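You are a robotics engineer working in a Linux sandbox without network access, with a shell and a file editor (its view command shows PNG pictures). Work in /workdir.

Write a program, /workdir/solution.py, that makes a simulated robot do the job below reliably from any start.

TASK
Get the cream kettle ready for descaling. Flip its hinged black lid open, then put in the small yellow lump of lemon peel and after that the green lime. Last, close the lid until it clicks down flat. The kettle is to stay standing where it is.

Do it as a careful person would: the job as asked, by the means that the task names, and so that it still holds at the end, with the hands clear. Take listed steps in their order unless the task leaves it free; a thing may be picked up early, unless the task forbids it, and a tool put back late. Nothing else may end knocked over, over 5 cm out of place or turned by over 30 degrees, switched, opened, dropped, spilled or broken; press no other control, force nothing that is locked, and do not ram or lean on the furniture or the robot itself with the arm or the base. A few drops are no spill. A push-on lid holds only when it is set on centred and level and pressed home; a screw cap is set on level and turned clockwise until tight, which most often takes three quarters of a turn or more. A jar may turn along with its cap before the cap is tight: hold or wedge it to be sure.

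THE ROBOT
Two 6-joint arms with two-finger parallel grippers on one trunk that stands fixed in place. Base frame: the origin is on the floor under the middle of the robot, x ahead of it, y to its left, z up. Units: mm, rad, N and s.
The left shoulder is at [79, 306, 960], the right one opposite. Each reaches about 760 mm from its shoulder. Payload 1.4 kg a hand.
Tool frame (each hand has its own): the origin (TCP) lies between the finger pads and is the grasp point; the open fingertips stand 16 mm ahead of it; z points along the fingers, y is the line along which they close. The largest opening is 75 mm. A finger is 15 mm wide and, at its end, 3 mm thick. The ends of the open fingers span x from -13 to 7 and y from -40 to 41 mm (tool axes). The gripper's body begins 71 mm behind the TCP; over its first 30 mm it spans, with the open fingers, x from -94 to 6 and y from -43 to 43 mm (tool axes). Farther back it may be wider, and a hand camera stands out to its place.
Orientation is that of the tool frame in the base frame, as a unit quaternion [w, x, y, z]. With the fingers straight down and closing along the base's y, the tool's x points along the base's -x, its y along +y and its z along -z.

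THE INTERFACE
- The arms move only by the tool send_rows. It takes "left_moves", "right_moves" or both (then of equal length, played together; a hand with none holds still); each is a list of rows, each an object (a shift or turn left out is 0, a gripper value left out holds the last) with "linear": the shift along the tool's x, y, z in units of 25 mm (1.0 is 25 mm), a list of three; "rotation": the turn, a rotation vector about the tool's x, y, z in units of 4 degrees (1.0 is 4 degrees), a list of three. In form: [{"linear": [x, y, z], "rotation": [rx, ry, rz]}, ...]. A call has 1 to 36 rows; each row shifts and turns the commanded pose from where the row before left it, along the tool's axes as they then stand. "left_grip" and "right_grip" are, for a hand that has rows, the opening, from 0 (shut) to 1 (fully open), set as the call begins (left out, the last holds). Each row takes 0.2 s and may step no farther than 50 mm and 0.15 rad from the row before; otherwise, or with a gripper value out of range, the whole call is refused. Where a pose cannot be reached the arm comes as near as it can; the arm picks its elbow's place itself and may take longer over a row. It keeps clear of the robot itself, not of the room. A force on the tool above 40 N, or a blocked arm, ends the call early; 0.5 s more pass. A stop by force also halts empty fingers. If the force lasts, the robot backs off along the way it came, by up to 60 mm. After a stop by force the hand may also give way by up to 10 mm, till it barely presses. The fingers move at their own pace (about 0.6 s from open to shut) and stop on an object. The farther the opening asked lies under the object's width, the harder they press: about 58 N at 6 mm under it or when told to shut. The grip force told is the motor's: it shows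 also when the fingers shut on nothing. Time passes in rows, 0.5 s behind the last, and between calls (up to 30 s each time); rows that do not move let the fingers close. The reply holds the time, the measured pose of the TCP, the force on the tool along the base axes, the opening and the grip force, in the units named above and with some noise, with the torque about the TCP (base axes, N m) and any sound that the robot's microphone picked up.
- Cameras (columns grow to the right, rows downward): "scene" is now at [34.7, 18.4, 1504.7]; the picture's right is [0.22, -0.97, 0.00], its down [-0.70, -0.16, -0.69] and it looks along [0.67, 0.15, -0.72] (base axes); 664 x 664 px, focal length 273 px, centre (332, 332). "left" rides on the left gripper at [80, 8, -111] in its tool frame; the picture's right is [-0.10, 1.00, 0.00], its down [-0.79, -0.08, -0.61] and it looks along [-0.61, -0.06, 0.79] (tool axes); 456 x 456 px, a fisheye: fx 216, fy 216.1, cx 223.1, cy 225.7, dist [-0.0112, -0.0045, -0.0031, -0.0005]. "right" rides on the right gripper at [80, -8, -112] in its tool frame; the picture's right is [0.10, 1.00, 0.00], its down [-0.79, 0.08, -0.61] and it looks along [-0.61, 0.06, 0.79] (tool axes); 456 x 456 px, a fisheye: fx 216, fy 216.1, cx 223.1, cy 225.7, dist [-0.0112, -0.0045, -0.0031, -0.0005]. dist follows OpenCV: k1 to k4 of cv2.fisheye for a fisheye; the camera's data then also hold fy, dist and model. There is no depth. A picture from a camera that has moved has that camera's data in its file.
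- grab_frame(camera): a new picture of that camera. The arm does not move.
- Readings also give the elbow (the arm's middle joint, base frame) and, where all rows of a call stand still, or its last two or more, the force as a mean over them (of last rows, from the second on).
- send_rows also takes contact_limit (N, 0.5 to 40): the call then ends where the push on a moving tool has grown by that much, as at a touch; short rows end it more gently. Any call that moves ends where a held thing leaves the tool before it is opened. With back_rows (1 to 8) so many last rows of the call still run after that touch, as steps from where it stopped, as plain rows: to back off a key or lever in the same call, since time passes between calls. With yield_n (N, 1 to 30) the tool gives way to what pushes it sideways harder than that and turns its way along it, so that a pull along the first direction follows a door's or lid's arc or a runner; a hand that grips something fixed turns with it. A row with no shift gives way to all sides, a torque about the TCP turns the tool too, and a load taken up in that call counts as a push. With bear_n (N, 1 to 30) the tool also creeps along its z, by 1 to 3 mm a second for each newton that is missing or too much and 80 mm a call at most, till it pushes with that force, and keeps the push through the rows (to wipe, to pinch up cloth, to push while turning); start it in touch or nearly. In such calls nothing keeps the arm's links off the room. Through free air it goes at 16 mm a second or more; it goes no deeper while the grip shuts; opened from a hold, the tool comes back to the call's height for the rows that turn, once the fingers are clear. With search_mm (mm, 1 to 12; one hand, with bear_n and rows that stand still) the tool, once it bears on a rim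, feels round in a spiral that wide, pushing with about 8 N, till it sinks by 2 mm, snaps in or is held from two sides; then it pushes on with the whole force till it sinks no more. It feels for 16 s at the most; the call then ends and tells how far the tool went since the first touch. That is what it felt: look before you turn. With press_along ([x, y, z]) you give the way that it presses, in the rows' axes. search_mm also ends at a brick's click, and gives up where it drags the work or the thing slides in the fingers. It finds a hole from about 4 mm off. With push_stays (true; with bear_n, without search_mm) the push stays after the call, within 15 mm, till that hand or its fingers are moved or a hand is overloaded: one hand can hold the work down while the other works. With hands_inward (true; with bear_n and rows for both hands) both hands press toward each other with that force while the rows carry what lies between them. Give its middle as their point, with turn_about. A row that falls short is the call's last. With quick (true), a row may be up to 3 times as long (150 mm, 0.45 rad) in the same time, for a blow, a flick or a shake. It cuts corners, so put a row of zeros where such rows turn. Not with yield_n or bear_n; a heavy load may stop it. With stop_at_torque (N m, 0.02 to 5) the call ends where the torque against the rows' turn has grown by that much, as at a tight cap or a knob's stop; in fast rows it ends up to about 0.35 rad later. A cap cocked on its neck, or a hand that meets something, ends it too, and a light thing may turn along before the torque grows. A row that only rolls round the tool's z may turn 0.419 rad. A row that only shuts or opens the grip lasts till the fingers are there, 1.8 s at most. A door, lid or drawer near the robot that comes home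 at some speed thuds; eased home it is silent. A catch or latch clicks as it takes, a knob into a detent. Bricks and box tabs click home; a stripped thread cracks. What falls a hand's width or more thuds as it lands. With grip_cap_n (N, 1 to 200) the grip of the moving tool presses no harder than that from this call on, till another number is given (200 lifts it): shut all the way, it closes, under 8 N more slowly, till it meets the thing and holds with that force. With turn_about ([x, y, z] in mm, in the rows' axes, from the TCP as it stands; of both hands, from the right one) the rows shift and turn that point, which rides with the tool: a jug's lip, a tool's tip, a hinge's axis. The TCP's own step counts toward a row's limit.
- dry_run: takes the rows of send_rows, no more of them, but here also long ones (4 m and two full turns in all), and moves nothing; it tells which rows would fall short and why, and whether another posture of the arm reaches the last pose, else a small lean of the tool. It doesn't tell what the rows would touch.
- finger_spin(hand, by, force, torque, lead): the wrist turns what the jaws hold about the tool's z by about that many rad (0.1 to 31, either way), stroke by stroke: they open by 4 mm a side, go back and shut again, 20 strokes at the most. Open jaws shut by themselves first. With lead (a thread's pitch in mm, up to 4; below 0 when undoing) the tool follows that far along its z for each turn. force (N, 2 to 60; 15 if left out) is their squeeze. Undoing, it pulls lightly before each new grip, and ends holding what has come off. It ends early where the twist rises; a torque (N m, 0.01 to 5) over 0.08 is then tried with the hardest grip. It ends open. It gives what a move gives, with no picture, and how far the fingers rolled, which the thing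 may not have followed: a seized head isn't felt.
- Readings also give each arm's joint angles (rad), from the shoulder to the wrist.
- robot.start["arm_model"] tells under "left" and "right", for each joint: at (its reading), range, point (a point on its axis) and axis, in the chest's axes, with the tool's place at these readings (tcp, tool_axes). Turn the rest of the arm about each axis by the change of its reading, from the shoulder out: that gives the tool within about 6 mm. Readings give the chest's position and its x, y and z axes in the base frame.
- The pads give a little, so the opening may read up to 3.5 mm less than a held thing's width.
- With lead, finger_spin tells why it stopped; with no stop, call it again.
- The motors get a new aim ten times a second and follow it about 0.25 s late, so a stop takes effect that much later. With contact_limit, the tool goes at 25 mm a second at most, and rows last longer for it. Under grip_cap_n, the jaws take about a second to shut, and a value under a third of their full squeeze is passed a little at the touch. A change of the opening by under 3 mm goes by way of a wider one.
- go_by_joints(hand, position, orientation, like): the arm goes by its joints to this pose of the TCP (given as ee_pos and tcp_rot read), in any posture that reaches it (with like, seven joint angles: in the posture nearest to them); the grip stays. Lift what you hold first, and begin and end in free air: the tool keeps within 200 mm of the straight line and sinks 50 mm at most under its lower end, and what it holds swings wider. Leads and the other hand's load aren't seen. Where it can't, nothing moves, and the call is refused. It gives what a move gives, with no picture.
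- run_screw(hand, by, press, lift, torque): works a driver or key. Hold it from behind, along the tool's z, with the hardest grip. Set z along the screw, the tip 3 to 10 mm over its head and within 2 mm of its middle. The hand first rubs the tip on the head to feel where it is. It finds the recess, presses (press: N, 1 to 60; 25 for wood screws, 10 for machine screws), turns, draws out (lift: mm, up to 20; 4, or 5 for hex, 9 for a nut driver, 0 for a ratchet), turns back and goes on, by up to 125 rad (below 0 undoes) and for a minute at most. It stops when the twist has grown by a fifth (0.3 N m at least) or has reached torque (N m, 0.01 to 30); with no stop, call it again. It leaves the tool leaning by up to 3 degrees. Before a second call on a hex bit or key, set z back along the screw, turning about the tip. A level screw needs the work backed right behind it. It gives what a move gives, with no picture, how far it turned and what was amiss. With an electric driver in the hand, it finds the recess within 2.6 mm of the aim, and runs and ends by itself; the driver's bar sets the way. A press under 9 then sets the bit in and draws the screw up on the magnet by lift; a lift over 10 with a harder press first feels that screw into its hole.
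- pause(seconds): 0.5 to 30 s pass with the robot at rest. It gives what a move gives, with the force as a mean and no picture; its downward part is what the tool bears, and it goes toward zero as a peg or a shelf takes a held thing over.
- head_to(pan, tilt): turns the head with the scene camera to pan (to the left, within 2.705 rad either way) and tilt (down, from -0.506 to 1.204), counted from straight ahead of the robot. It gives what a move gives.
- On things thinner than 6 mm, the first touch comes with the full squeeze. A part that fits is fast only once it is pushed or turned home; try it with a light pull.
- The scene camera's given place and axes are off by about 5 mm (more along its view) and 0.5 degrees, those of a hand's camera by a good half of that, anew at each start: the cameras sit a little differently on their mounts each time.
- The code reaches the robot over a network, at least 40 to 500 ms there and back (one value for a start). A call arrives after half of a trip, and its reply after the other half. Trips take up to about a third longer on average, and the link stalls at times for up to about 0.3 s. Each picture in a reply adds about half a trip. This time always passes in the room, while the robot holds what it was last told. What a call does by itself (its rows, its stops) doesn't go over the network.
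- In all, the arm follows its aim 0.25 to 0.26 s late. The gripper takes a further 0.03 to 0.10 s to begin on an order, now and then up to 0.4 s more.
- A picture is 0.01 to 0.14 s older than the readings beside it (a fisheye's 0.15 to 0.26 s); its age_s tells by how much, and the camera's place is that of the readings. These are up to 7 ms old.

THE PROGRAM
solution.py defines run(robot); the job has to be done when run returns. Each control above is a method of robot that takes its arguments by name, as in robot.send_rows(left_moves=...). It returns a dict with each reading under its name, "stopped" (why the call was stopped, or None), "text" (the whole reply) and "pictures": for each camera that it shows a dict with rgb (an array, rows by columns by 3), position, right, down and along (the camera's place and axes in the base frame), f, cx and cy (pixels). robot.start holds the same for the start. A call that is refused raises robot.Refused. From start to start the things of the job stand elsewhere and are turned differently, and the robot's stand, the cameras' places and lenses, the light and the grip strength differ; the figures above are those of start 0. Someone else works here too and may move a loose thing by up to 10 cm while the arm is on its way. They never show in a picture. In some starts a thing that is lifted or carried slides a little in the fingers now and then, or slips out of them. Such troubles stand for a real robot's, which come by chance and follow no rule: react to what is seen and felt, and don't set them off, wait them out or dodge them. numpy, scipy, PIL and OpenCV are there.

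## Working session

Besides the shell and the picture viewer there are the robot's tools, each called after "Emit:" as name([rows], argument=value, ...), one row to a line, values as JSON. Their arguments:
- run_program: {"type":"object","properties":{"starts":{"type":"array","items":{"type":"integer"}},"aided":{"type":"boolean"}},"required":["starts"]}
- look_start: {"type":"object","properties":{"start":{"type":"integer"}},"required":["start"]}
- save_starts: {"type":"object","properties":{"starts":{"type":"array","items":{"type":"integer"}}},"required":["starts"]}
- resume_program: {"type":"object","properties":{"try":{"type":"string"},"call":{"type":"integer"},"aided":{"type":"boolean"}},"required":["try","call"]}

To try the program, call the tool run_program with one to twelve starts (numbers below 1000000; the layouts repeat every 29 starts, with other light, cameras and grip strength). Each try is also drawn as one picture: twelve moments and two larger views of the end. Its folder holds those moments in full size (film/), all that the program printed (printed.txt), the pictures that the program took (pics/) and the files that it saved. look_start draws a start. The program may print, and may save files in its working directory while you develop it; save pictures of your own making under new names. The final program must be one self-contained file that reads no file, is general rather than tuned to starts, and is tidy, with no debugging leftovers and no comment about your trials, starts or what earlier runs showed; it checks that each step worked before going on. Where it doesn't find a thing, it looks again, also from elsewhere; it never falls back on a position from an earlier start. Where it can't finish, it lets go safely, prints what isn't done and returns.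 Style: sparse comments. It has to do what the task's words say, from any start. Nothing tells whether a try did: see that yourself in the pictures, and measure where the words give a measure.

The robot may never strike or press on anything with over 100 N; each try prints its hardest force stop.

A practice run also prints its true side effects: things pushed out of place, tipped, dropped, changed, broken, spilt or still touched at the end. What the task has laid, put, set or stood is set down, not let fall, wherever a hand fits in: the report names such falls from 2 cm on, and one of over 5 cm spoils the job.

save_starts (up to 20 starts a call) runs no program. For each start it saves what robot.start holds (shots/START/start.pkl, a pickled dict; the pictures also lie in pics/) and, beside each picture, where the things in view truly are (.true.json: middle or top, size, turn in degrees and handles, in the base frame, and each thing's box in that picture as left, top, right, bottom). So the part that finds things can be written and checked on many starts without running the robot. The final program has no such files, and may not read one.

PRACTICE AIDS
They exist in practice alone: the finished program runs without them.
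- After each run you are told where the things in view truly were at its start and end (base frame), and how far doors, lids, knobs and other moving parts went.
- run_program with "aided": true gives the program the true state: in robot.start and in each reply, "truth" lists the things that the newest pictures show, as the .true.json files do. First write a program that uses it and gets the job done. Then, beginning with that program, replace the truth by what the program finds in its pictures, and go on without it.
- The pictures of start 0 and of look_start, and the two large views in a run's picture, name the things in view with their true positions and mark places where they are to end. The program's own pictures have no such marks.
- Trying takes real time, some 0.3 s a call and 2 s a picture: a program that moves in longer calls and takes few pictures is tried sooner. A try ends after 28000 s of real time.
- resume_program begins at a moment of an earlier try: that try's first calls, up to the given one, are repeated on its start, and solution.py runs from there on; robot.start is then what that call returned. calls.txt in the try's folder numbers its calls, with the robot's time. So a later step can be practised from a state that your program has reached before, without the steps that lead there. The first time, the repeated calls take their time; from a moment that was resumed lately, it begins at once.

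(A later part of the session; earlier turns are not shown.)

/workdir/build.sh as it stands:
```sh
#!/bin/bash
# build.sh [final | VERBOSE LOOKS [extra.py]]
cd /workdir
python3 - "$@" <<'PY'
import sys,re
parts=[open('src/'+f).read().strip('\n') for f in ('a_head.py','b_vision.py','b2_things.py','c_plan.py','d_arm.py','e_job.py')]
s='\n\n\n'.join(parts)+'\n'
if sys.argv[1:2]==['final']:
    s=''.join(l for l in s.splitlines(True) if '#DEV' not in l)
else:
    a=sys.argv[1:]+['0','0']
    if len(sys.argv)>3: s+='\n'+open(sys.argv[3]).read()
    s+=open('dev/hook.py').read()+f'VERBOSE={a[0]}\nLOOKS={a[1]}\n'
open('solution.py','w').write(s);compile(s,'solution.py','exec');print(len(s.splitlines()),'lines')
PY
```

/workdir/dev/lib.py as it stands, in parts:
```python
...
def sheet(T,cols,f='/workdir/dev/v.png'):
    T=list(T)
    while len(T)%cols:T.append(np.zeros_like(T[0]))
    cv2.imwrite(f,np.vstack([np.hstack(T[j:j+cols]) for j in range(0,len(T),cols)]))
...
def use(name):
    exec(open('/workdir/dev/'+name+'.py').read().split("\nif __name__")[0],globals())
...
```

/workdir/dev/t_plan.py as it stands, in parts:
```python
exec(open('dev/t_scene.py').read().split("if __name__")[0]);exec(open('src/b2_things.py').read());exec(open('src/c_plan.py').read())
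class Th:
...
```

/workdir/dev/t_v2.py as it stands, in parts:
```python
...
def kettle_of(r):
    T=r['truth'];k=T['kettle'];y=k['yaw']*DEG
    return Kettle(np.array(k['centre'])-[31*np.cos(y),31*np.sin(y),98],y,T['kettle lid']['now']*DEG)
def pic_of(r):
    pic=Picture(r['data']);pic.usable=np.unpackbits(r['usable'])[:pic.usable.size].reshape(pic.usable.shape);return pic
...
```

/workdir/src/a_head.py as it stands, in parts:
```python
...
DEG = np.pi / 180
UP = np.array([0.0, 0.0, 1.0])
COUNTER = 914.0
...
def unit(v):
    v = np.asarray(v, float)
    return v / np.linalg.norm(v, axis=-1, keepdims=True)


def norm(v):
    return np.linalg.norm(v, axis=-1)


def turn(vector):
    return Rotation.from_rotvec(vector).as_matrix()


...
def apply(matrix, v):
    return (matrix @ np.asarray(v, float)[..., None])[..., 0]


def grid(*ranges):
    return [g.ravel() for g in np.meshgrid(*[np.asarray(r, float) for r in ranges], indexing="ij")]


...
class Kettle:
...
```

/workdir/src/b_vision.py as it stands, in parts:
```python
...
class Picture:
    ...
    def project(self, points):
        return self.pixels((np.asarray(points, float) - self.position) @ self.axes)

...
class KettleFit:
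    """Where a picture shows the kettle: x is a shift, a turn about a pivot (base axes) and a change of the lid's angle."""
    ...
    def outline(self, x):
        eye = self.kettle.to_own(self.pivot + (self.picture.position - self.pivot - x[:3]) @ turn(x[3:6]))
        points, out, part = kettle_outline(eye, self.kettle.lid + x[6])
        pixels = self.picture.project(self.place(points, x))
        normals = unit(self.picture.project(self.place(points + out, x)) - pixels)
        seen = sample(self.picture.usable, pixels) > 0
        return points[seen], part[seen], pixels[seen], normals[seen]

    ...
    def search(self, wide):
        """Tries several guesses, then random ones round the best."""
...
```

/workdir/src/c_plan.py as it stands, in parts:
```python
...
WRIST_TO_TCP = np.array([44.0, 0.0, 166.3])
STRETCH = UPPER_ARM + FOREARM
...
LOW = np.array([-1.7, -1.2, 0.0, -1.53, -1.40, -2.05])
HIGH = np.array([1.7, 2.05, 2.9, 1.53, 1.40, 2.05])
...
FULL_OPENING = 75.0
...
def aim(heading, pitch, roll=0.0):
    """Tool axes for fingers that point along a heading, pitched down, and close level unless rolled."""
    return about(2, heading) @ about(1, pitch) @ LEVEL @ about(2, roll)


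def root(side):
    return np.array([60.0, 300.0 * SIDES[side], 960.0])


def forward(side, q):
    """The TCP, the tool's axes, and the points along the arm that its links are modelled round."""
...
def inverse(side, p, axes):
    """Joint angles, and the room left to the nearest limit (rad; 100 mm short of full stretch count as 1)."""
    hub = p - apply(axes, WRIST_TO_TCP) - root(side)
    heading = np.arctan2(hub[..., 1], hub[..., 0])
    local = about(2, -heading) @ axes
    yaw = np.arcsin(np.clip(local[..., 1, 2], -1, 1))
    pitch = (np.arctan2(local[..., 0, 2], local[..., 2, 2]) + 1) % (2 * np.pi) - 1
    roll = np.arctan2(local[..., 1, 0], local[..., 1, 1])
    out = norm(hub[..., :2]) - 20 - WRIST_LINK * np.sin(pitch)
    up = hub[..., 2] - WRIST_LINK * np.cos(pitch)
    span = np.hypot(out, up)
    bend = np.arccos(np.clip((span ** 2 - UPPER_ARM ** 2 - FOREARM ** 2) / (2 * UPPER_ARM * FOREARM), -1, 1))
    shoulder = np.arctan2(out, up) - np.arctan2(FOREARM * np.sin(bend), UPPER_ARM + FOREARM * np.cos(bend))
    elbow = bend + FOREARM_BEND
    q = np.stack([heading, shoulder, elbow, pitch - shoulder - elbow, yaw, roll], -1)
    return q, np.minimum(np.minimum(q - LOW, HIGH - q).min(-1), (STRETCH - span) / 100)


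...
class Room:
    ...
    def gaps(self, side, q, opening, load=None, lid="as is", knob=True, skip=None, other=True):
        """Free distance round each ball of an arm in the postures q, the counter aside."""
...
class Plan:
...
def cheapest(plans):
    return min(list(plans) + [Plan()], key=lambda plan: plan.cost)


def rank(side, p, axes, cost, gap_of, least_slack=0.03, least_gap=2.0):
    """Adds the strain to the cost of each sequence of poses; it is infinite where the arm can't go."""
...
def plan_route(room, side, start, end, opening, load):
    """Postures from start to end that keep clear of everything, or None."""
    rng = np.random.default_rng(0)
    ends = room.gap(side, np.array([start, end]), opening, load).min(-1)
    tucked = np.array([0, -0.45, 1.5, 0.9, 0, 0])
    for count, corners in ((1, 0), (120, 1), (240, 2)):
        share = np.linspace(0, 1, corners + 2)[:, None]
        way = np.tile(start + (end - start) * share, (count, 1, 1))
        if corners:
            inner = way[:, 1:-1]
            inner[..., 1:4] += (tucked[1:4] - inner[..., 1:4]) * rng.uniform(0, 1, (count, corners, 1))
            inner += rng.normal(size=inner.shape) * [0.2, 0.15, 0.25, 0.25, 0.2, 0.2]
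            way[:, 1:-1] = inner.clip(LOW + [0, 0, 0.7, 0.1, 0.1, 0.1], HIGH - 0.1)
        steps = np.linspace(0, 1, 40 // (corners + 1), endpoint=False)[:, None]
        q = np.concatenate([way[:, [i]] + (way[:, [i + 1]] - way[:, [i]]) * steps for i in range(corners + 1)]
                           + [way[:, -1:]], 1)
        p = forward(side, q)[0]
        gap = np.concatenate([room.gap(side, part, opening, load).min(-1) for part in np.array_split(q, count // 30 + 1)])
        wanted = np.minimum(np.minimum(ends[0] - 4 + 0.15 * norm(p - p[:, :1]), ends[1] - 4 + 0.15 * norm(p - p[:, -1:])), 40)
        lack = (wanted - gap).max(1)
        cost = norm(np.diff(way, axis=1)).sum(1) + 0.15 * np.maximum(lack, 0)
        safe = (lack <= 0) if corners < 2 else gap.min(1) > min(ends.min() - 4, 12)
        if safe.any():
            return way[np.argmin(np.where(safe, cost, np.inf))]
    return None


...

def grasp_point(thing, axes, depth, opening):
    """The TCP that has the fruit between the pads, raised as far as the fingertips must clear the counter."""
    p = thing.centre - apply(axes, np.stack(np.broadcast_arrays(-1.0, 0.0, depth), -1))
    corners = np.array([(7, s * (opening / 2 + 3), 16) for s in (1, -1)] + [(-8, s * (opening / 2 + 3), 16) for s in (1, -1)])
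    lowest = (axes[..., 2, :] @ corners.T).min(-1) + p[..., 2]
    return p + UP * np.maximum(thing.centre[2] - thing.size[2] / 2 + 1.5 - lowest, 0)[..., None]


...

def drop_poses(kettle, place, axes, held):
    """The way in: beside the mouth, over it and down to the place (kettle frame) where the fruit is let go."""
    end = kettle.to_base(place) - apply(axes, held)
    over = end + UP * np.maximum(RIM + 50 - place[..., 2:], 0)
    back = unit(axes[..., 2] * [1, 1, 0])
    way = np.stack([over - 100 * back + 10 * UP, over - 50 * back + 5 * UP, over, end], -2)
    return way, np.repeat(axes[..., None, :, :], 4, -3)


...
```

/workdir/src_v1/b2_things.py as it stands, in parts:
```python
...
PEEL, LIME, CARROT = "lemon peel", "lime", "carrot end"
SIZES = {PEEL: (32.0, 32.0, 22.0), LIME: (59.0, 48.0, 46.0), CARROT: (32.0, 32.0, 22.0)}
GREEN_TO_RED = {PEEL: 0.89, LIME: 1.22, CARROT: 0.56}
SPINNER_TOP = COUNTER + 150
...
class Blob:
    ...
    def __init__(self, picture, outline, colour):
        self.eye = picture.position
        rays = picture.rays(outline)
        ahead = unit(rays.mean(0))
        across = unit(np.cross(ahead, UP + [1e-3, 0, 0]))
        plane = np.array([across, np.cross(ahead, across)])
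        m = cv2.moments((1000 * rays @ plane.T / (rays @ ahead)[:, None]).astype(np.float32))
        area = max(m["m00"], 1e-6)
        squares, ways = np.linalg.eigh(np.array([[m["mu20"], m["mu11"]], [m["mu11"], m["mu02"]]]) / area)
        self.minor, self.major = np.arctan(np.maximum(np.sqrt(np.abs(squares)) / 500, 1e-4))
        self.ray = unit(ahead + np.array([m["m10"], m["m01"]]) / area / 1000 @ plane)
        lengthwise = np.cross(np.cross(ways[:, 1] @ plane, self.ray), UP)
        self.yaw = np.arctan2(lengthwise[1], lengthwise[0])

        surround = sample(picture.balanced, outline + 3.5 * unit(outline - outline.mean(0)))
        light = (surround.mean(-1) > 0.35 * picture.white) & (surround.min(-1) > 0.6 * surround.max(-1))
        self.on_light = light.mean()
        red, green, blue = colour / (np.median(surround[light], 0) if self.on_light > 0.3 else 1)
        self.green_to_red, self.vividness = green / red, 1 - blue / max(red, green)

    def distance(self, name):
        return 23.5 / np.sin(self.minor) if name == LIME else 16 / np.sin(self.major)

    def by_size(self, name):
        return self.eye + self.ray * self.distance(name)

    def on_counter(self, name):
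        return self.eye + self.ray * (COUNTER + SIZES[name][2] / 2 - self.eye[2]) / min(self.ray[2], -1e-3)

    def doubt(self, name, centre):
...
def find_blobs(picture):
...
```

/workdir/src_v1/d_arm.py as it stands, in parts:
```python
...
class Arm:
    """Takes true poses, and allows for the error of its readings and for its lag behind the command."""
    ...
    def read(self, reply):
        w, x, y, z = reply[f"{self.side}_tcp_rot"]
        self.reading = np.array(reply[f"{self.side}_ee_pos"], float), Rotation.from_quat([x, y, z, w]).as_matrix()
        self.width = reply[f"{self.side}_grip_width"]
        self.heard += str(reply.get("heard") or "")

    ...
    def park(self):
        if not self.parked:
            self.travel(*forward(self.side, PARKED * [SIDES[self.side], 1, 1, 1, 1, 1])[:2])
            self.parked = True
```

```bash
cd /workdir; cat > dev/t_fruit.py <<'EOF'
exec(open('/workdir/dev/lib.py').read());use('t_v2')
from multiprocessing import Pool
cv2.setNumThreads(1)
def one(i):
    r=V[i];k=kettle_of(r);pic=pic_of(r)
    if k.lid>1:k.lid=82*DEG
    try:f=KettleFit(pic,k,r['pivot'],[9,9,9,.05,.05,.05,1e-4]).search(True)
    except Exception as e: return None
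    R=turn(f.x[3:6])
    return f.quality,len(f.debug[0]),f.pivot+(pic.position-f.pivot-f.x[:3])@R,R.T@pic.axes,f.x
if __name__=='__main__':
    R=Pool(2).map(one,range(len(V)));pickle.dump(R,open('/workdir/dev/truecam.pkl','wb'))
    T=[]
    for i,(r,c) in enumerate(zip(V,R)):
        if r['tag']=='kettle':continue
        pic=pic_of(r);name=r['tag'];true=np.array(r['truth'][name]['centre'])
        if c: pic.position,pic.axes=c[2:4]
        bl=[b for b in find_blobs(pic) if norm(b.by_size(name)-true)<50]
        if bl:
            b=bl[0];print(i,name,c and round(c[0],2),c and c[1],'range',norm(true-pic.position).round(1),'by size',round(b.distance(name),1),b.by_size(name)-true,len(bl))
            px=pic.project(b.by_size(name));k=5
            M=np.array([[-k,0,150+k*px[0]],[0,-k,150+k*px[1]]],float)
            T.append(cv2.warpAffine(pic.rgb[:,:,::-1].astype(np.uint8),M,(300,300),flags=cv2.INTER_CUBIC) if name==PEEL else cv2.warpAffine(pic.rgb[:,:,::-1].astype(np.uint8),M*.5+[[0,0,75],[0,0,75]],(300,300),flags=cv2.INTER_CUBIC))
    sheet(T,6)
EOF
OMP_NUM_THREADS=1 python3 dev/t_fruit.py
```

```text
6 lemon peel 0.76 110 range 256.3 by size 267.7 [  6.   -3.6 -10.5] 3
7 lemon peel 0.8 101 range 199.3 by size 204.8 [ 2.4 -0.7 -7.7] 3
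8 lemon peel 0.78 95 range 160.8 by size 167.5 [  0.2  -4.3 -10.1] 3
9 lime 0.78 61 range 247.5 by size 261.0 [13.   1.3 -4.8] 3
10 lime 0.67 56 range 199.2 by size 205.1 [ 7.9 -1.2  3.1] 3
11 lime 0.56 45 range 163.0 by size 167.8 [ 5.  -1.5  0. ] 3
24 lemon peel 0.91 80 range 259.4 by size 272.5 [  3.8  -0.  -14.8] 3
25 lemon peel 0.76 52 range 202.5 by size 218.5 [  4.   -5.8 -18.6] 3
26 lemon peel 0.44 35 range 166.4 by size 180.1 [  4.4  -3.2 -16.7] 3
27 lime None None range 247.3 by size 259.8 [ 8.8 -4.7 -8.3] 3
28 lime None None range 190.7 by size 199.6 [ 6.5 -5.1 -5.2] 3
29 lime None None range 156.5 by size 164.8 [ 6.5 -3.9 -4.7] 3
42 lemon peel 0.75 200 range 268.9 by size 282.3 [ 5.5 -9.2 -8.2] 3
43 lemon peel 0.71 176 range 214.7 by size 220.2 [-0.9 -3.9 -7.5] 3
44 lemon peel 0.71 162 range 180.7 by size 181.1 [-3.2 -0.4 -5.2] 3
45 lime 0.82 157 range 253.4 by size 255.9 [ 0.   0.7 -3.3] 3
46 lime 0.85 161 range 200.7 by size 198.1 [-1.7 -1.4  1.6] 3
47 lime 0.7 144 range 162.4 by size 160.8 [-1.3 -3.8 -0.4] 3
60 lemon peel 0.81 144 range 242.1 by size 253.3 [ 4.4 -5.7 -9.8] 3
61 lemon peel 0.71 118 range 189.0 by size 195.1 [ 2.3 -2.5 -7.1] 3
62 lemon peel 0.66 92 range 152.8 by size 159.2 [ 3.3 -3.3 -6.9] 3
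63 lime 0.9 203 range 243.1 by size 245.4 [ 0.9  0.8 -2.3] 3
64 lime 0.91 294 range 185.9 by size 189.6 [ 1.9  2.7 -3.4] 3
65 lime 0.87 443 range 152.1 by size 151.3 [-0.6  0.9  0.7] 3
78 lemon peel 0.82 243 range 250.8 by size 262.1 [  5.6   1.8 -10.5] 3
79 lemon peel 0.82 159 range 199.1 by size 206.6 [ 4.6  2.8 -6.6] 3
80 lemon peel 0.79 120 range 160.5 by size 167.4 [ 4.2  4.5 -7.1] 3
81 lime 0.5 32 range 247.1 by size 269.5 [ 15.5   8.5 -15.1] 3
82 lime None None range 193.8 by size 212.7 [  9.6   0.9 -23.3] 3
83 lime None None range 156.6 by size 168.4 [  6.7  -0.2 -16.9] 3<string>:348: RuntimeWarning: Mean of empty slice.
numpy/_core/_methods.py:136: RuntimeWarning: invalid value encountered in divide
  ret = um.true_divide(
<string>:348: RuntimeWarning: Mean of empty slice.
numpy/_core/_methods.py:136: RuntimeWarning: invalid value encountered in divide
  ret = um.true_divide(
```

View /workdir/dev/v.png

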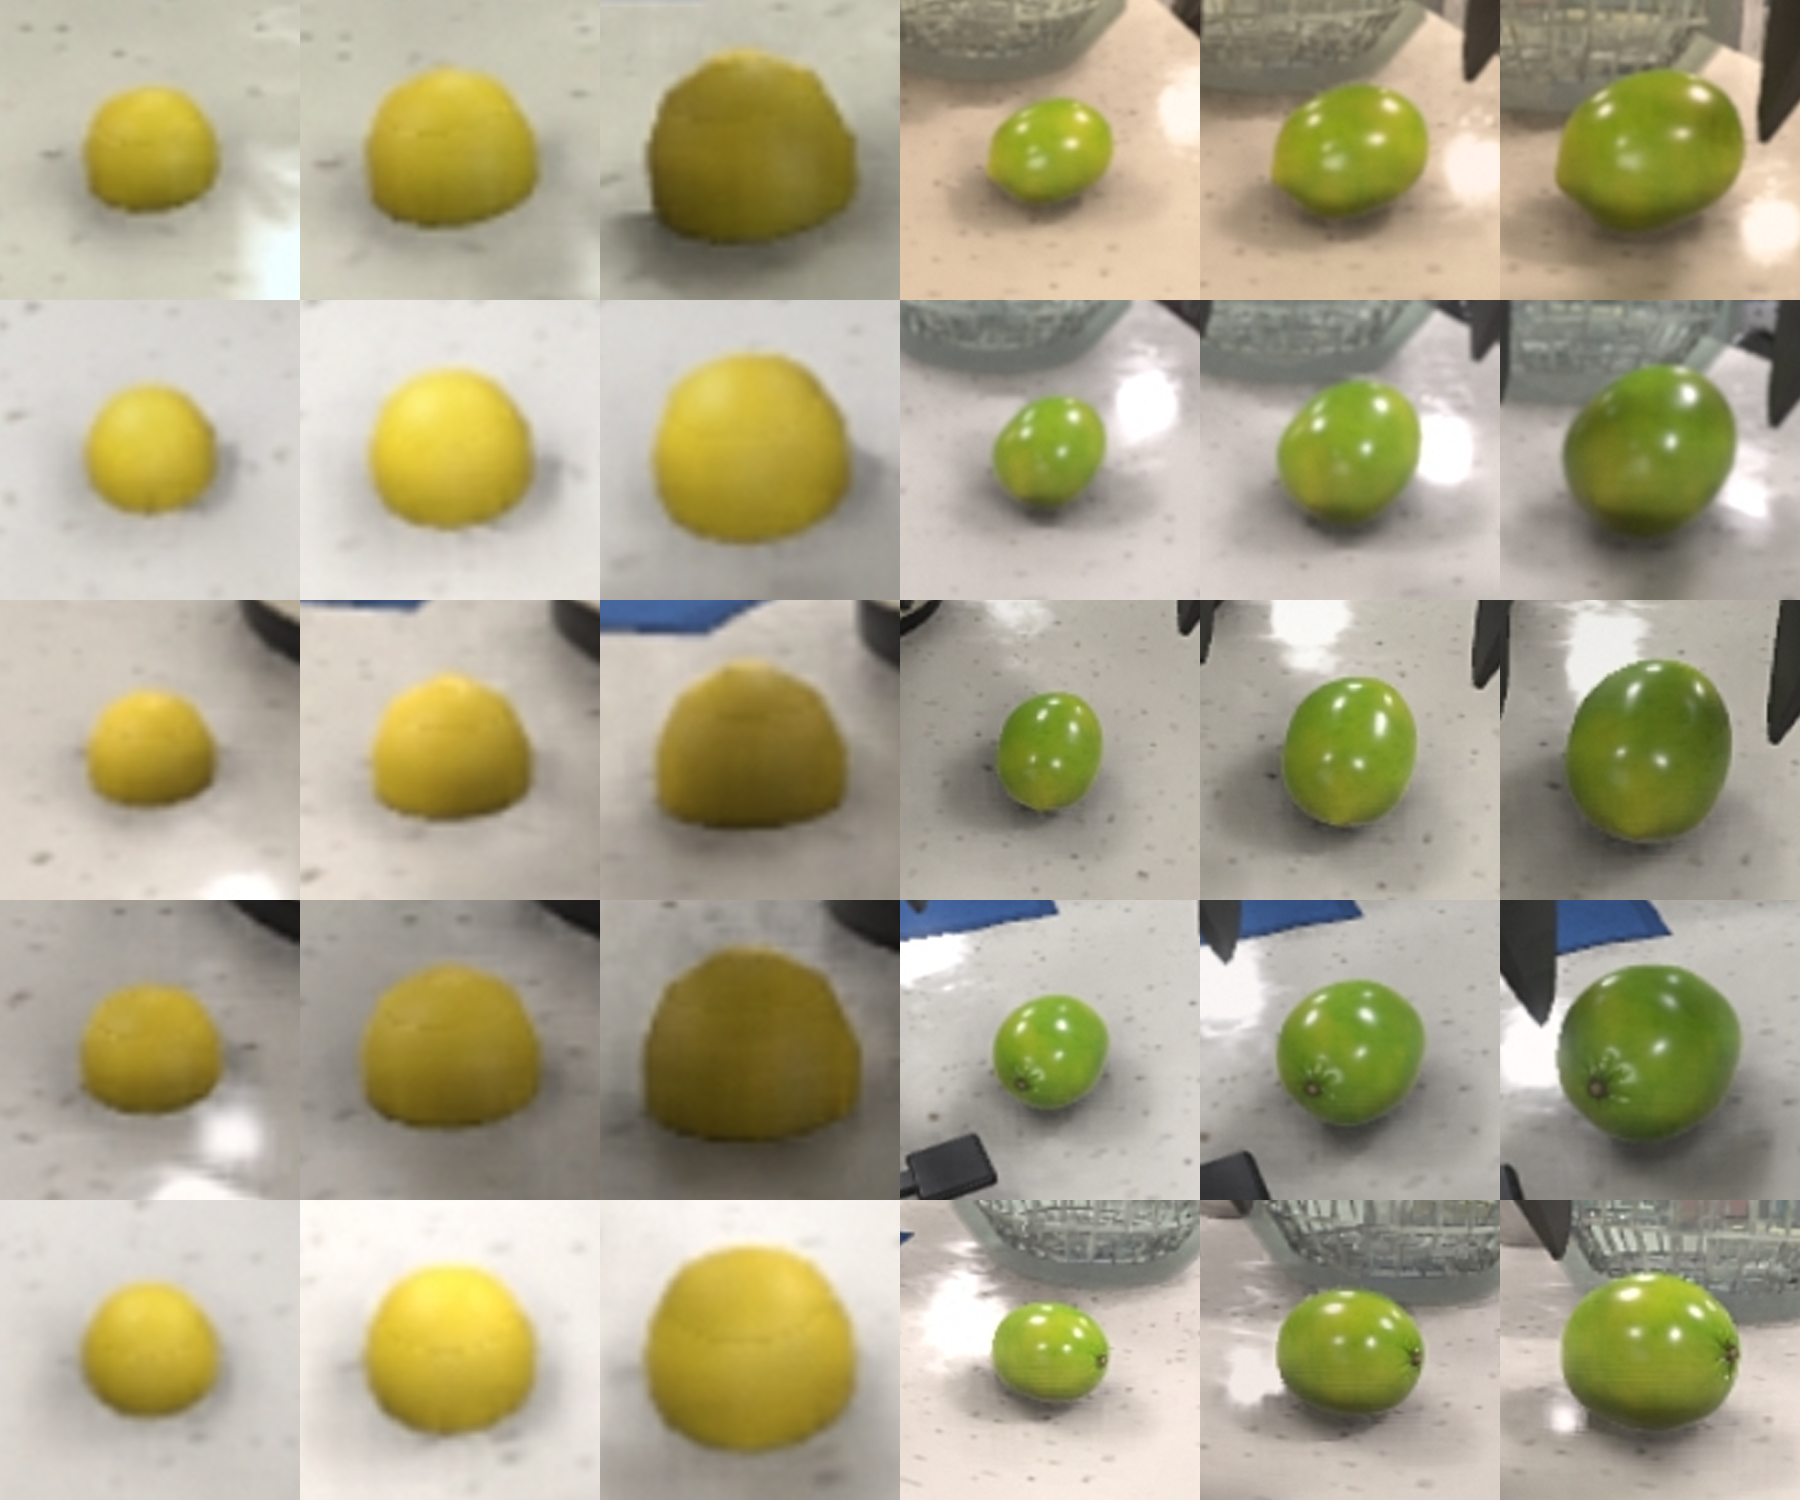

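```bash
cd /workdir; python3 - <<'EOF'
s=open('src/b2_things.py').read()
s=s.replace('''        self.ray = unit(ahead +''','''        self.width = np.ptp(np.arcsin(rays @ across)) / 2
        self.outline = rays  #DEV
        self.ray = unit(ahead +''')
open('src/b2_things.py','w').write(s)
EOF
cat > dev/t_fruit2.py <<'EOF'
exec(open('/workdir/dev/lib.py').read());use('t_v2')
R=pickle.load(open('/workdir/dev/truecam.pkl','rb'))
for name in (PEEL,LIME):
  O=[]
  for i,(r,c) in enumerate(zip(V,R)):
    if not c or c[0]<0.65 or c[1]<90 or name not in r['truth']:continue
    pic=pic_of(r);true=np.array(r['truth'][name]['centre']);pic.position,pic.axes=c[2:4];d=norm(true-pic.position);u=unit(true-pic.position)
    bl=[b for b in find_blobs(pic) if norm(b.ray-u)*d<10 and abs(np.log(b.distance(name)/d))<.15]
    if bl and d<330:
        b=bl[0];ac=unit(np.cross(u,UP));up=np.cross(ac,u)
        o=[i,d,-np.arcsin(u[2])/DEG,np.sin(b.major)*d,np.sin(b.minor)*d,np.sin(b.width)*d,b.ray@ac*d,b.ray@up*d,(b.outline@up).max()*d,(b.outline@up).min()*d,np.ptp([x.width for x in bl])*d,abs(np.cos(r['truth'][name]['yaw']*DEG-np.arctan2(u[1],u[0])))*10]
        O.append(o)
  O=np.array(O);print(name,'i d elev major minor width side up top bottom');print(O[np.argsort(O[:,1])]);print(O.mean(0),O.std(0).round(2).tolist())
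EOF
python3 dev/t_fruit2.py
```

```text
lemon peel i d elev major minor width side up top bottom
[[ 62.  152.8  17.2  15.4  13.8  15.1  -1.1  -5.1   9.5 -18.    0.    8.1]
 [ 80.  160.5  38.1  15.3  15.2  15.2  -5.1  -3.6  11.7 -18.4   0.    7.7]
 [  8.  160.8  19.   15.4  14.3  15.1   2.5  -8.1   6.9 -21.4   0.    7.5]
 [ 44.  180.7  17.4  16.   13.9  15.6   2.9  -5.4   9.4 -18.    0.    5.8]
 [ 61.  189.   24.8  15.5  14.2  15.2  -0.5  -4.9  10.  -18.2   0.    8. ]
 [ 79.  199.1  43.9  15.4  15.2  15.2  -3.5  -2.   13.5 -16.9   0.    7.5]
 [  7.  199.3  27.4  15.6  14.4  15.1  -1.5  -5.7   9.2 -19.3   0.    7.4]
 [ 43.  214.7  22.4  15.6  14.1  15.2   2.8  -5.8   9.6 -18.7   0.    5.7]
 [ 60.  242.1  31.4  15.3  14.3  15.   -0.4  -4.4   9.9 -18.2   0.    7.9]
 [ 78.  250.8  48.1  15.3  14.9  14.9  -2.8  -3.1  12.4 -18.    0.    7.5]
 [  6.  256.3  34.5  15.3  14.6  15.   -2.3  -4.7   9.9 -18.5   0.    7.4]
 [ 42.  268.9  30.6  15.2  14.1  15.    0.3  -1.5  12.8 -14.8   0.    5.8]
 [ 66.  322.5  59.6  15.9  12.1  14.7   2.6  -0.5  13.2 -16.5   0.    0.5]]
[ 48.9 215.2  31.9  15.5  14.2  15.1  -0.5  -4.2  10.6 -18.1   0.    6.7] [26.06, 48.3, 12.34, 0.22, 0.76, 0.21, 2.51, 1.97, 1.86, 1.47, 0.0, 1.96]
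lime i d elev major minor width side up top bottom
[[ 65.  152.1  26.7  25.2  23.6  25.1  -1.    0.4  24.2 -23.9   0.6   8.8]
 [ 47.  162.4  35.1  26.9  23.7  23.9   3.4  -1.6  26.  -27.8   0.   10. ]
 [ 64.  185.9  34.8  25.4  23.   25.3  -2.5  -1.5  21.8 -25.8   0.    8.7]
 [ 46.  200.7  42.   27.5  23.8  23.7   1.   -0.1  27.  -27.8   0.   10. ]
 [ 63.  243.1  41.7  26.   23.3  25.4  -0.7  -1.1  23.  -26.1   0.    8.7]
 [ 45.  253.4  46.6  27.6  23.3  23.4  -0.6  -2.1  25.  -30.2   0.   10. ]]
[ 55.  199.6  37.8  26.4  23.5  24.5  -0.1  -1.   24.5 -26.9   0.1   9.4] [9.04, 37.89, 6.45, 0.98, 0.28, 0.83, 1.84, 0.89, 1.74, 1.96, 0.21, 0.63]
```

```bash
cd /workdir; grep -n -i -B6 -A6 "reach" runs/015_start13/printed.txt | cut -c1-220 | head -70; grep -n -i "reach" runs/015_start13/calls.txt | cut -c1-400 | head; python3 - <<'EOF'
import pickle
st=pickle.load(open('/workdir/shots/13/start.pkl','rb'))
for j in st['arm_model']['left']['joints'] if 'joints' in st['arm_model']['left'] else st['arm_model']['left']: print(j)
EOF
```

```text
25-[61 129s]    left 2 rows [ 561.3   49.9 1145.5] F [0.6 0.1 2.1] w 23.10   
26-[62 131s] swing 20.50 [-5.1 -2.8  2.5]
27-[63 133s] swing 41.00 [-4.1 -2.7 -1.3]
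28-[64 135s] swing 61.50 [-2.8 -3.1 -3.6]
29-[65 137s] swing 82.00 [ 3.3 -3.  -4.5]
30-[68 141s]    left 2 rows [ 465.    24.  1185.6] F [-4.8  3.4  0. ] w 52.30   
31:[70 148s]    left 35 rows [ 213.7  208.7 1337.7] F [ 3.2 -0.2 -2.2] w 52.30   (left hand out of reach, approached as far as the arm can)
32:[71 150s]    left 24 rows [ 231.5  285.8 1363.8] F [ 0.   0.3 -4.2] w 52.30   (left hand out of reach, approached as far as the arm can)
33-[72 150s] survey q 0.85 lq 1.00 shift [ 1.5 -0.2 -1.7] turn [ 0.  -0.1 -0.9] lid 80.4 TRUE foot [546.2  50.  914. ] yaw -167 lid 81.7
34-[72 150s] room [546.6  58.2 914. ] yaw 192.5 {lemon peel=([586.8 198.3 925. ] (589.00 190.00 925.00)) lime=([ 448.9 -139.6  937. ] (446.00 -148.00 937.00)) carrot end=([ 405.8 -260.   925. ] (406.00 -270.00 925.00))}
35-[73 156s]    left 21 rows [ 508.4  172.5 1180.3] F [-2.1 -1.2 -2.8] w 74.90   
36-[75 160s]    left 16 rows [ 450.    70.9 1263.8] F [ 3.  -0.5  3.8] w 74.90   
37-[77 164s]    left 11 rows [ 427.9   46.1 1210.5] F [ 2.8 -3.8  4. ] w 74.90   
38-[80 176s]    right 23 rows [ 440.2   18.3 1166. ] F [ 0.2 -0.5  0.4] w 74.90   
at
range
point
axis
slides
tcp
tool_axes
```

```bash
cd /workdir; head -c 3000 runs/015_start13/calls.txt; ls runs/015_start13
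```

```text
1 1.2 s head_to
2 2.8 s send_rows
3 4.3 s send_rows
4 7.4 s send_rows
5 10.6 s send_rows
6 10.8 s grab_frame
7 19.1 s send_rows
8 19.3 s grab_frame
9 23.4 s send_rows
10 23.6 s grab_frame
11 25.6 s send_rows
12 25.8 s grab_frame
13 30.7 s send_rows
14 36.4 s send_rows
15 36.6 s grab_frame
16 41.9 s send_rows
17 42.1 s grab_frame
18 45.3 s send_rows
19 45.5 s grab_frame
20 51.6 s send_rows
21 56.6 s send_rows
22 56.8 s grab_frame
23 58.7 s send_rows
24 59.9 s send_rows
25 60.1 s grab_frame
26 61.8 s send_rows
27 62.0 s grab_frame
28 63.7 s send_rows
29 68.7 s send_rows
30 72.7 s send_rows
31 73.0 s grab_frame
32 74.9 s send_rows
33 76.0 s send_rows
34 76.3 s grab_frame
35 78.0 s send_rows
36 78.2 s grab_frame
37 80.0 s send_rows
38 84.5 s send_rows
39 89.8 s send_rows
40 90.0 s grab_frame
41 92.0 s send_rows
42 93.2 s send_rows
43 93.4 s grab_frame
44 95.2 s send_rows
45 96.3 s send_rows
46 99.5 s send_rows
47 101.2 s send_rows
48 102.8 s send_rows
49 104.7 s send_rows
50 106.6 s send_rows
51 112.0 s send_rows
52 112.3 s grab_frame
53 118.0 s send_rows
54 118.2 s grab_frame
55 120.2 s send_rows
56 120.4 s grab_frame
57 122.2 s send_rows
58 123.4 s send_rows
59 124.5 s send_rows
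60 125.6 s send_rows
61 128.8 s send_rows
62 130.9 s send_rows
63 133.0 s send_rows
64 135.2 s send_rows
65 137.4 s send_rows
66 138.5 s send_rows
67 139.7 s send_rows
68 141.0 s send_rows
69 142.9 s send_rows
70 148.1 s send_rows
71 150.0 s send_rows
72 150.3 s grab_frame
73 156.0 s send_rows
74 156.2 s grab_frame
75 160.5 s send_rows
76 160.7 s grab_frame
77 164.0 s send_rows
78 164.3 s grab_frame
79 170.2 s send_rows
80 175.8 s send_rows
81 176.2 s grab_frame
82 179.5 s send_rows
83 179.7 s grab_frame
84 183.1 s send_rows
85 183.3 s grab_frame
86 189.0 s send_rows
calls.txt
film
film.png
fit_006.jpg
fit_040.jpg
fit_043.jpg
fit_052.jpg
fit_054.jpg
fit_056.jpg
fit_072.jpg
fits.pkl
pics
printed.txt
solution.py
views.pkl
```

```bash
cd /workdir; python3 - <<'EOF'
import pickle,numpy as np
st=pickle.load(open('/workdir/shots/13/start.pkl','rb'))
print(st['arm_model']['left']['range'],st['arm_model']['right']['range'])
EOF
cat > dev/x_park.py <<'EOF'
def run(robot):
    room=Room();arm=Arm(robot,'left',room);room.arms['left']=arm
    room.kettle=Kettle([546,50,914],-167*DEG,82*DEG)
    np.set_printoptions(precision=2)
    print(robot.start['left_joint angles'],inverse('left',*arm.pose))
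    play=arm.play
    def slow(way,step=15.,**o):
        way=list(way)
        for i in range(0,len(way),4):
            play(way[i:i+4],step)
            r=robot.pause(seconds=0.5)
            print(i,inverse('left',*way[i:i+4][-1])[0],np.array(r['left_joint angles']),norm(arm.reading[0]-way[i:i+4][-1][0]).round())
    arm.play=slow
    arm.park()
EOF
./build.sh 0 0 dev/x_park.py
```

```text
[[-2.58309, 3.01942], [-1.53589, 2.05949], [0.0, 0.0], [0.03491, 3.05433], [-1.53589, 1.53589], [0.03491, 3.10669], [-2.05949, 2.05949]] [[-2.58309, 3.01942], [-1.53589, 2.05949], [0.0, 0.0], [0.03491, 3.05433], [-1.53589, 1.53589], [0.03491, 3.10669], [-2.05949, 2.05949]]
1605 lines
```

Emit:
resume_program(try="015_start13", call=69, aided=true)

```text
start 13: the program ran to its end; ended at 168 s after 18 calls; force stops 0; side effects: none; picture: runs/016_start13/film.png
truly, at the start (base frame, mm): kettle lid middle [546.0, 49.0, 1113.0], turned to -0.0 degrees (shut 0.0, open 82.0); lemon peel middle [589.0, 190.0, 925.0], turned 68.0 degrees; kettle middle [518.0, 44.0, 1012.0], turned -170.0 degrees; lime middle [446.0, -148.0, 937.0], turned 11.0 degrees; carrot end middle [406.0, -270.0, 925.0], turned 0.0 degrees; kettle switch middle [477.0, 135.0, 936.0], turned to -0.0 degrees (shut 0.0, open 14.0); top snack drawer middle [585.0, 165.0, 746.0], slid to 0.0 (shut 0.0, open 475.0)
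truly, at the end (base frame, mm): kettle lid middle [496.0, 39.0, 1170.0], turned to 82.0 degrees (shut 0.0, open 82.0); lemon peel middle [589.0, 190.0, 925.0], turned 68.0 degrees; kettle middle [517.0, 44.0, 1012.0], turned -168.0 degrees; lime middle [446.0, -148.0, 937.0], turned 11.0 degrees; carrot end middle [406.0, -270.0, 925.0], turned 0.0 degrees; kettle switch middle [474.0, 134.0, 936.0], turned to 0.0 degrees (shut 0.0, open 14.0)
truly, parts that move: kettle lid turns from 0 (shut) to 82 (open) degrees: -0 at the start, -0 to 82 on the way, 82 at the end; kettle switch turns from 0 (shut) to 14 (open) degrees: -0 at the start, -0 to -0 on the way, 0 at the end; top snack drawer slides from 0 (shut) to 475 (open) mm: 0 at the start, 0 to 0 on the way, 0 at the end; salad spinner crank turns from 0 (shut) to 360 (open) degrees: 0 at the start, 0 to 0 on the way, 0 at the end; salad spinner lid turns from 0 (shut) to 100 (open) degrees: -0 at the start, -0 to -0 on the way, -0 at the end; spinner basket turns from 0 (shut) to 360 (open) degrees: 0 at the start, 0 to 0 on the way, 0 at the end
[0.487, -0.182, 0.0, 2.461, -0.983, 1.044, -1.176] (array([-0.49, -0.18,  2.46, -0.98, -0.53,  1.18]), np.float64(0.43962040765174804))
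0 [-0.29 -0.36  2.29 -0.42 -0.68  1.1 ] [ 0.29 -0.37  0.    2.31 -0.43  0.89 -1.1 ] 5.0
4 [-0.07 -0.57  2.09  0.21 -0.84  1.01] [ 0.07 -0.57  0.    2.11  0.19  0.72 -1.01] 2.0
8 [ 0.13 -0.56  2.04  0.35 -0.81  0.83] [-0.14 -0.58  0.    2.05  0.35  0.73 -0.84] 5.0
12 [ 0.35 -0.5   2.02  0.4  -0.74  0.61] [-0.36 -0.51  0.    2.02  0.41  0.81 -0.62] 4.0
16 [ 0.57 -0.44  2.    0.46 -0.66  0.39] [-0.58 -0.45  0.    2.    0.46  0.89 -0.4 ] 4.0
20 [ 0.66 -0.34  1.89  0.63 -0.47  0.24] [-0.67 -0.35  0.    1.9   0.63  1.08 -0.25] 3.0
24 [ 0.68 -0.23  1.76  0.84 -0.26  0.13] [-0.69 -0.24  0.    1.77  0.84  1.29 -0.14] 2.0
28 [ 0.69 -0.14  1.65  1.02 -0.08  0.04] [-0.7  -0.15  0.    1.66  1.01  1.47 -0.06] 2.0
32 [ 0.7 -0.1  1.6  1.1  0.   0. ] [-0.71 -0.11  0.    1.6   1.1   1.55 -0.02] 2.0
cpu 1 calls 18 time 168.1
```

```bash
cd /workdir; sed -n 1,24p runs/015_start13/printed.txt | grep -E "room|open|sight" | cut -c1-200; python3 - <<'EOF'
exec(open('/workdir/dev/lib.py').read())
np.set_printoptions(precision=2)
rng=np.random.default_rng(0)
for n in range(8):
    room=Room();room.kettle=Kettle(np.array([548,58,914.])+rng.normal(size=3)*[6,6,0],-169*DEG,82*DEG)
    s=np.array([-0.49,-0.18,2.46,-0.98,-0.53,1.18]);e=np.array([0.7,-0.1,1.6,1.1,0,0])
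    c=plan_route(room,'left',s,e,52,None)
    q=np.concatenate([np.linspace(a,b,30) for a,b in zip(c,c[1:])]);p,ax,l=forward('left',q)
    hub=p-apply(ax,WRIST_TO_TCP)-root('left')
    print(len(c),'hub out min',(hub[:,0]*np.cos(q[:,0])+hub[:,1]*np.sin(q[:,0])).min().round(),inverse('left',p,ax)[1].min().round(2))
EOF
```

```text
[6 11s] room [551.1  58.5 914. ] yaw 190.4 {lemon peel=([586.9 198.1 925. ] (589.00 190.00 925.00)) lime=([ 448.9 -139.6  937. ] (446.00 -148.00 937.00)) carrot end=([ 405.8 -260.   925. ] (406.00 -27
[38 84s] open {cost=0.13 side=left hold=(1.96 0.35 0.35 1.43)} {cost=inf}
[40 90s] sight left q 0.60 lq 0.54 shift [ -1.9 -20.2   3. ] turn [ 0.4 -1.9  0.1] lid -0.0 TRUE foot [548.5  49.4 914. ] yaw -170 lid -0.0
[43 93s] sight left q 0.59 lq 0.57 shift [ -0.7 -18.8   3.4] turn [ 1.3 -1.8  1.5] lid -0.0 TRUE foot [548.5  49.4 914. ] yaw -170 lid -0.0
[52 112s] room [551.1  58.4 914. ] yaw 190.4 {lemon peel=([586.9 198.1 925. ] (589.00 190.00 925.00)) lime=([ 448.9 -139.6  937. ] (446.00 -148.00 937.00)) carrot end=([ 405.8 -260.   925. ] (406.00 -
[52 112s] open {cost=0.13 side=left hold=(1.96 0.35 0.35 1.43)} {cost=inf}
[54 118s] sight left q 0.64 lq 0.48 shift [ -2.2 -19.3   3. ] turn [ 0.2 -2.1  0.1] lid -0.0 TRUE foot [548.5  49.4 914. ] yaw -170 lid -0.0
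[56 120s] sight left q 0.56 lq 0.56 shift [ -0.8 -18.1   3.7] turn [ 1.4 -1.7  2. ] lid -0.0 TRUE foot [548.5  49.4 914. ] yaw -170 lid -0.0
4 hub out min 129.0 0.43
3 hub out min -27.0 -2.37
4 hub out min 170.0 0.43
4 hub out min 179.0 0.43
4 hub out min 179.0 0.43
4 hub out min 179.0 0.43
4 hub out min 170.0 0.43
3 hub out min 150.0 0.43
```

```bash
cd /workdir; python3 - <<'EOF'
s=open('src/b2_things.py').read()
s=s.replace('''        return 23.5 / np.sin(self.minor) if name == LIME else 16 / np.sin(self.major)

    def by_size(self, name):
        return self.eye + self.ray * self.distance(name)

    def on_counter(self, name):
        return self.eye + self.ray * (COUNTER + SIZES[name][2] / 2 - self.eye[2]) / min(self.ray[2], -1e-3)
''','''        return 23.5 / np.sin(self.minor) if name == LIME else 15.3 / np.sin(self.width)

    def by_size(self, name):
        return self.eye + self.ray * self.distance(name)

    def on_counter(self, name):
        return self.eye + self.ray * (COUNTER + WAIST[name] - self.eye[2]) / min(self.ray[2], -1e-3)
''')
s=s.replace('''GREEN_TO_RED =''','''# A thing's place is the middle of its outline, this high over the counter.
WAIST = {PEEL: 7.5, LIME: 23.0, CARROT: 7.5}
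GREEN_TO_RED =''').replace("        self.outline = rays  #DEV\n","")
open('src/b2_things.py','w').write(s)

s=open('src/c_plan.py').read()
s=s.replace('''    return q, np.minimum(np.minimum(q - LOW, HIGH - q).min(-1), (STRETCH - span) / 100)''','''    return q, np.minimum(np.minimum(q - LOW, HIGH - q).min(-1), np.minimum(STRETCH - span, norm(hub[..., :2]) - 70) / 100)''')
s=s.replace('''        p = forward(side, q)[0]
        gap = np''','''        p, axes, _ = forward(side, q)
        slack = inverse(side, p, axes)[1]
        gap = np''')
s=s.replace('''        safe = (lack <= 0) if corners < 2 else gap.min(1) > min(ends.min() - 4, 12)
''','''        safe = (lack <= 0) if corners < 2 else gap.min(1) > min(ends.min() - 4, 12)
        safe &= slack.min(1) > min(slack[0, 0], slack[0, -1], 0.05) - 0.02
''')
a=s.index('def grasp_point');b=s.index('def drop_poses')
s=s[:a]+'''# Where between the pads a fruit is best held (tool frame). The peel is a dome and is safe only by its foot.
HOLDS = {PEEL: np.array([[3.5, 0, 11.5]]), LIME: np.array([[-1.0, 0, 3], [0, 0, 9]])}


def grasp_point(thing, axes, held, opening):
    """The TCP that has the fruit between the pads, raised as far as the fingertips must clear the counter."""
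    p = thing.centre - apply(axes, held)
    corners = np.array([(x, way * (opening / 2 + 2), 15.5) for x in (7.5, -7.5) for way in (1, -1)])
    lowest = (axes[..., 2, :] @ corners.T).min(-1) + p[..., 2]
    return p + UP * np.maximum(COUNTER + 1.2 - lowest, 0)[..., None]


def hover_over(p, axes):
    return p - 60 * axes[..., 2] + 12 * UP


def plan_pick(room, side, name):
    thing = room.things[name]
    toward = np.arctan2(*(thing.centre - root(side))[1::-1])
    plans = []
    for tight, held in itertools.product((False, True), HOLDS[name]):
        opening = min(thing.size[0] + (9 if tight else 20), FULL_OPENING)
        heading, pitch, roll = grid(toward + np.array([-75, -60, -45, -30, -20, -10, 0, 10, 20, 30, 45, 60, 75]) * DEG,
                                    np.array([21, 24, 27, 30, 33, 36, 39, 42, 46, 50, 56, 62, 70, 80]) * DEG,
                                    np.array([-60, -45, -35, -25, -15, -8, 0, 8, 15, 25, 35, 45, 60]) * DEG)
        axes = aim(heading, pitch, roll)
        p = grasp_point(thing, axes, held, opening)
        raised = (p + axes @ held - thing.centre)[:, 2]
        closing = axes[:, :, 1]
        lengthwise = (closing[:, :2] @ [np.cos(thing.yaw), np.sin(thing.yaw)]) ** 2 * (name == LIME)
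        cost = ((20 if name == PEEL else 6) * closing[:, 2] ** 2 + 0.5 * lengthwise + 0.8 * (pitch - 62 * DEG) ** 2
                + 0.2 * (heading - toward) ** 2 + 0.06 * raised ** 2 + 0.6 * tight + 0.5 * (held[2] > HOLDS[name][0, 2]))
        cost[raised > 6] = np.inf

        def gap_of(q):
            free, above = room.gaps(side, q, opening, skip=name, other=False)
            return np.minimum(free.min((1, 2)), above[..., 22:].min((1, 2)) + 2)

        way = np.stack([p, (p + hover_over(p, axes)) / 2, hover_over(p, axes)], 1)
        cost = rank(side, way, np.repeat(axes[:, None], 3, 1), cost, gap_of, least_slack=0.04)
        best = np.argmin(cost)
        plans.append(Plan(cost[best], side=side, axes=axes[best], held=held, opening=opening))
    return cheapest(plans)


'''+s[b:]
open('src/c_plan.py','w').write(s)
EOF
cat dev/t_plan.py
```

```text
exec(open('dev/t_scene.py').read().split("if __name__")[0]);exec(open('src/b2_things.py').read());exec(open('src/c_plan.py').read())
class Th:
    def __init__(s,t): s.centre=np.array(t['centre']);s.size=np.array(t['size']);s.yaw=t['yaw']*DEG
def room_of(i):
    things=json.load(open(f'shots/{i}/pics/000_scene.true.json'))['things']
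    r=Room();r.kettle=true_kettle(things);r.things={t['name']:Th(t) for t in things if t['name'] in('lime','lemon peel','carrot end')}
    return r
def ang(R): 
    M=R;h=np.arctan2(M[1,2],M[0,2]);p=-np.arcsin(M[2,2]);L=aim(h,p).T@R
    return np.round(np.degrees([h,p,np.arctan2(L[1,0],L[0,0])])).astype(int).tolist()
if __name__=='__main__':
  for i in map(int,sys.argv[1:]) if len(sys.argv)>1 else range(29):
    r=room_of(i);t0=time.time();s=f'{i} yaw {r.kettle.yaw/DEG:.0f} '
    a=cheapest(plan_knob(r,sd,LID_OPEN) for sd in SIDES)
    s+=f'knob {a.cost:.1f} '+(f'{a.side[0]} {np.round(np.array(a.hold[:3])/DEG).astype(int)}' if a.cost<99 else '')
    if a.cost>1.5:
        b=cheapest(plan_two_hands(r,sd) for sd in SIDES)
        s+=f' two {b.cost:.1f} '+(f'{b.lift.side[0]} {np.round(np.array(b.lift.hold[:3])/DEG).astype(int)} {ang(b.axes)}' if b.cost<99 else '')
    r.kettle.lid=LID_OPEN
    if a.cost>1.5:
        b=cheapest(plan_hook(r,sd) for sd in SIDES);s+=f' hook {b.cost:.1f} '+(f'{b.side[0]} {np.array(b.hook)/DEG}' if b.cost<99 else '')
    for n,sd in(('lemon peel','left'),('lime','right')):
        b=plan_pick(r,sd,n);s+=f' | {b.cost:.1f} '+(f'{ang(b.axes)[1:]} {b.opening:.0f}' if b.cost<99 else '')
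        b=plan_drop(r,sd,r.things[n].size,np.array([0,0,6.]));s+=f' drop {b.cost:.1f} '+(f'{ang(b.axes)} h{b.place[2]-RIM:.0f}' if b.cost<99 else '')
    print(s,f'{time.time()-t0:.0f}s')
```

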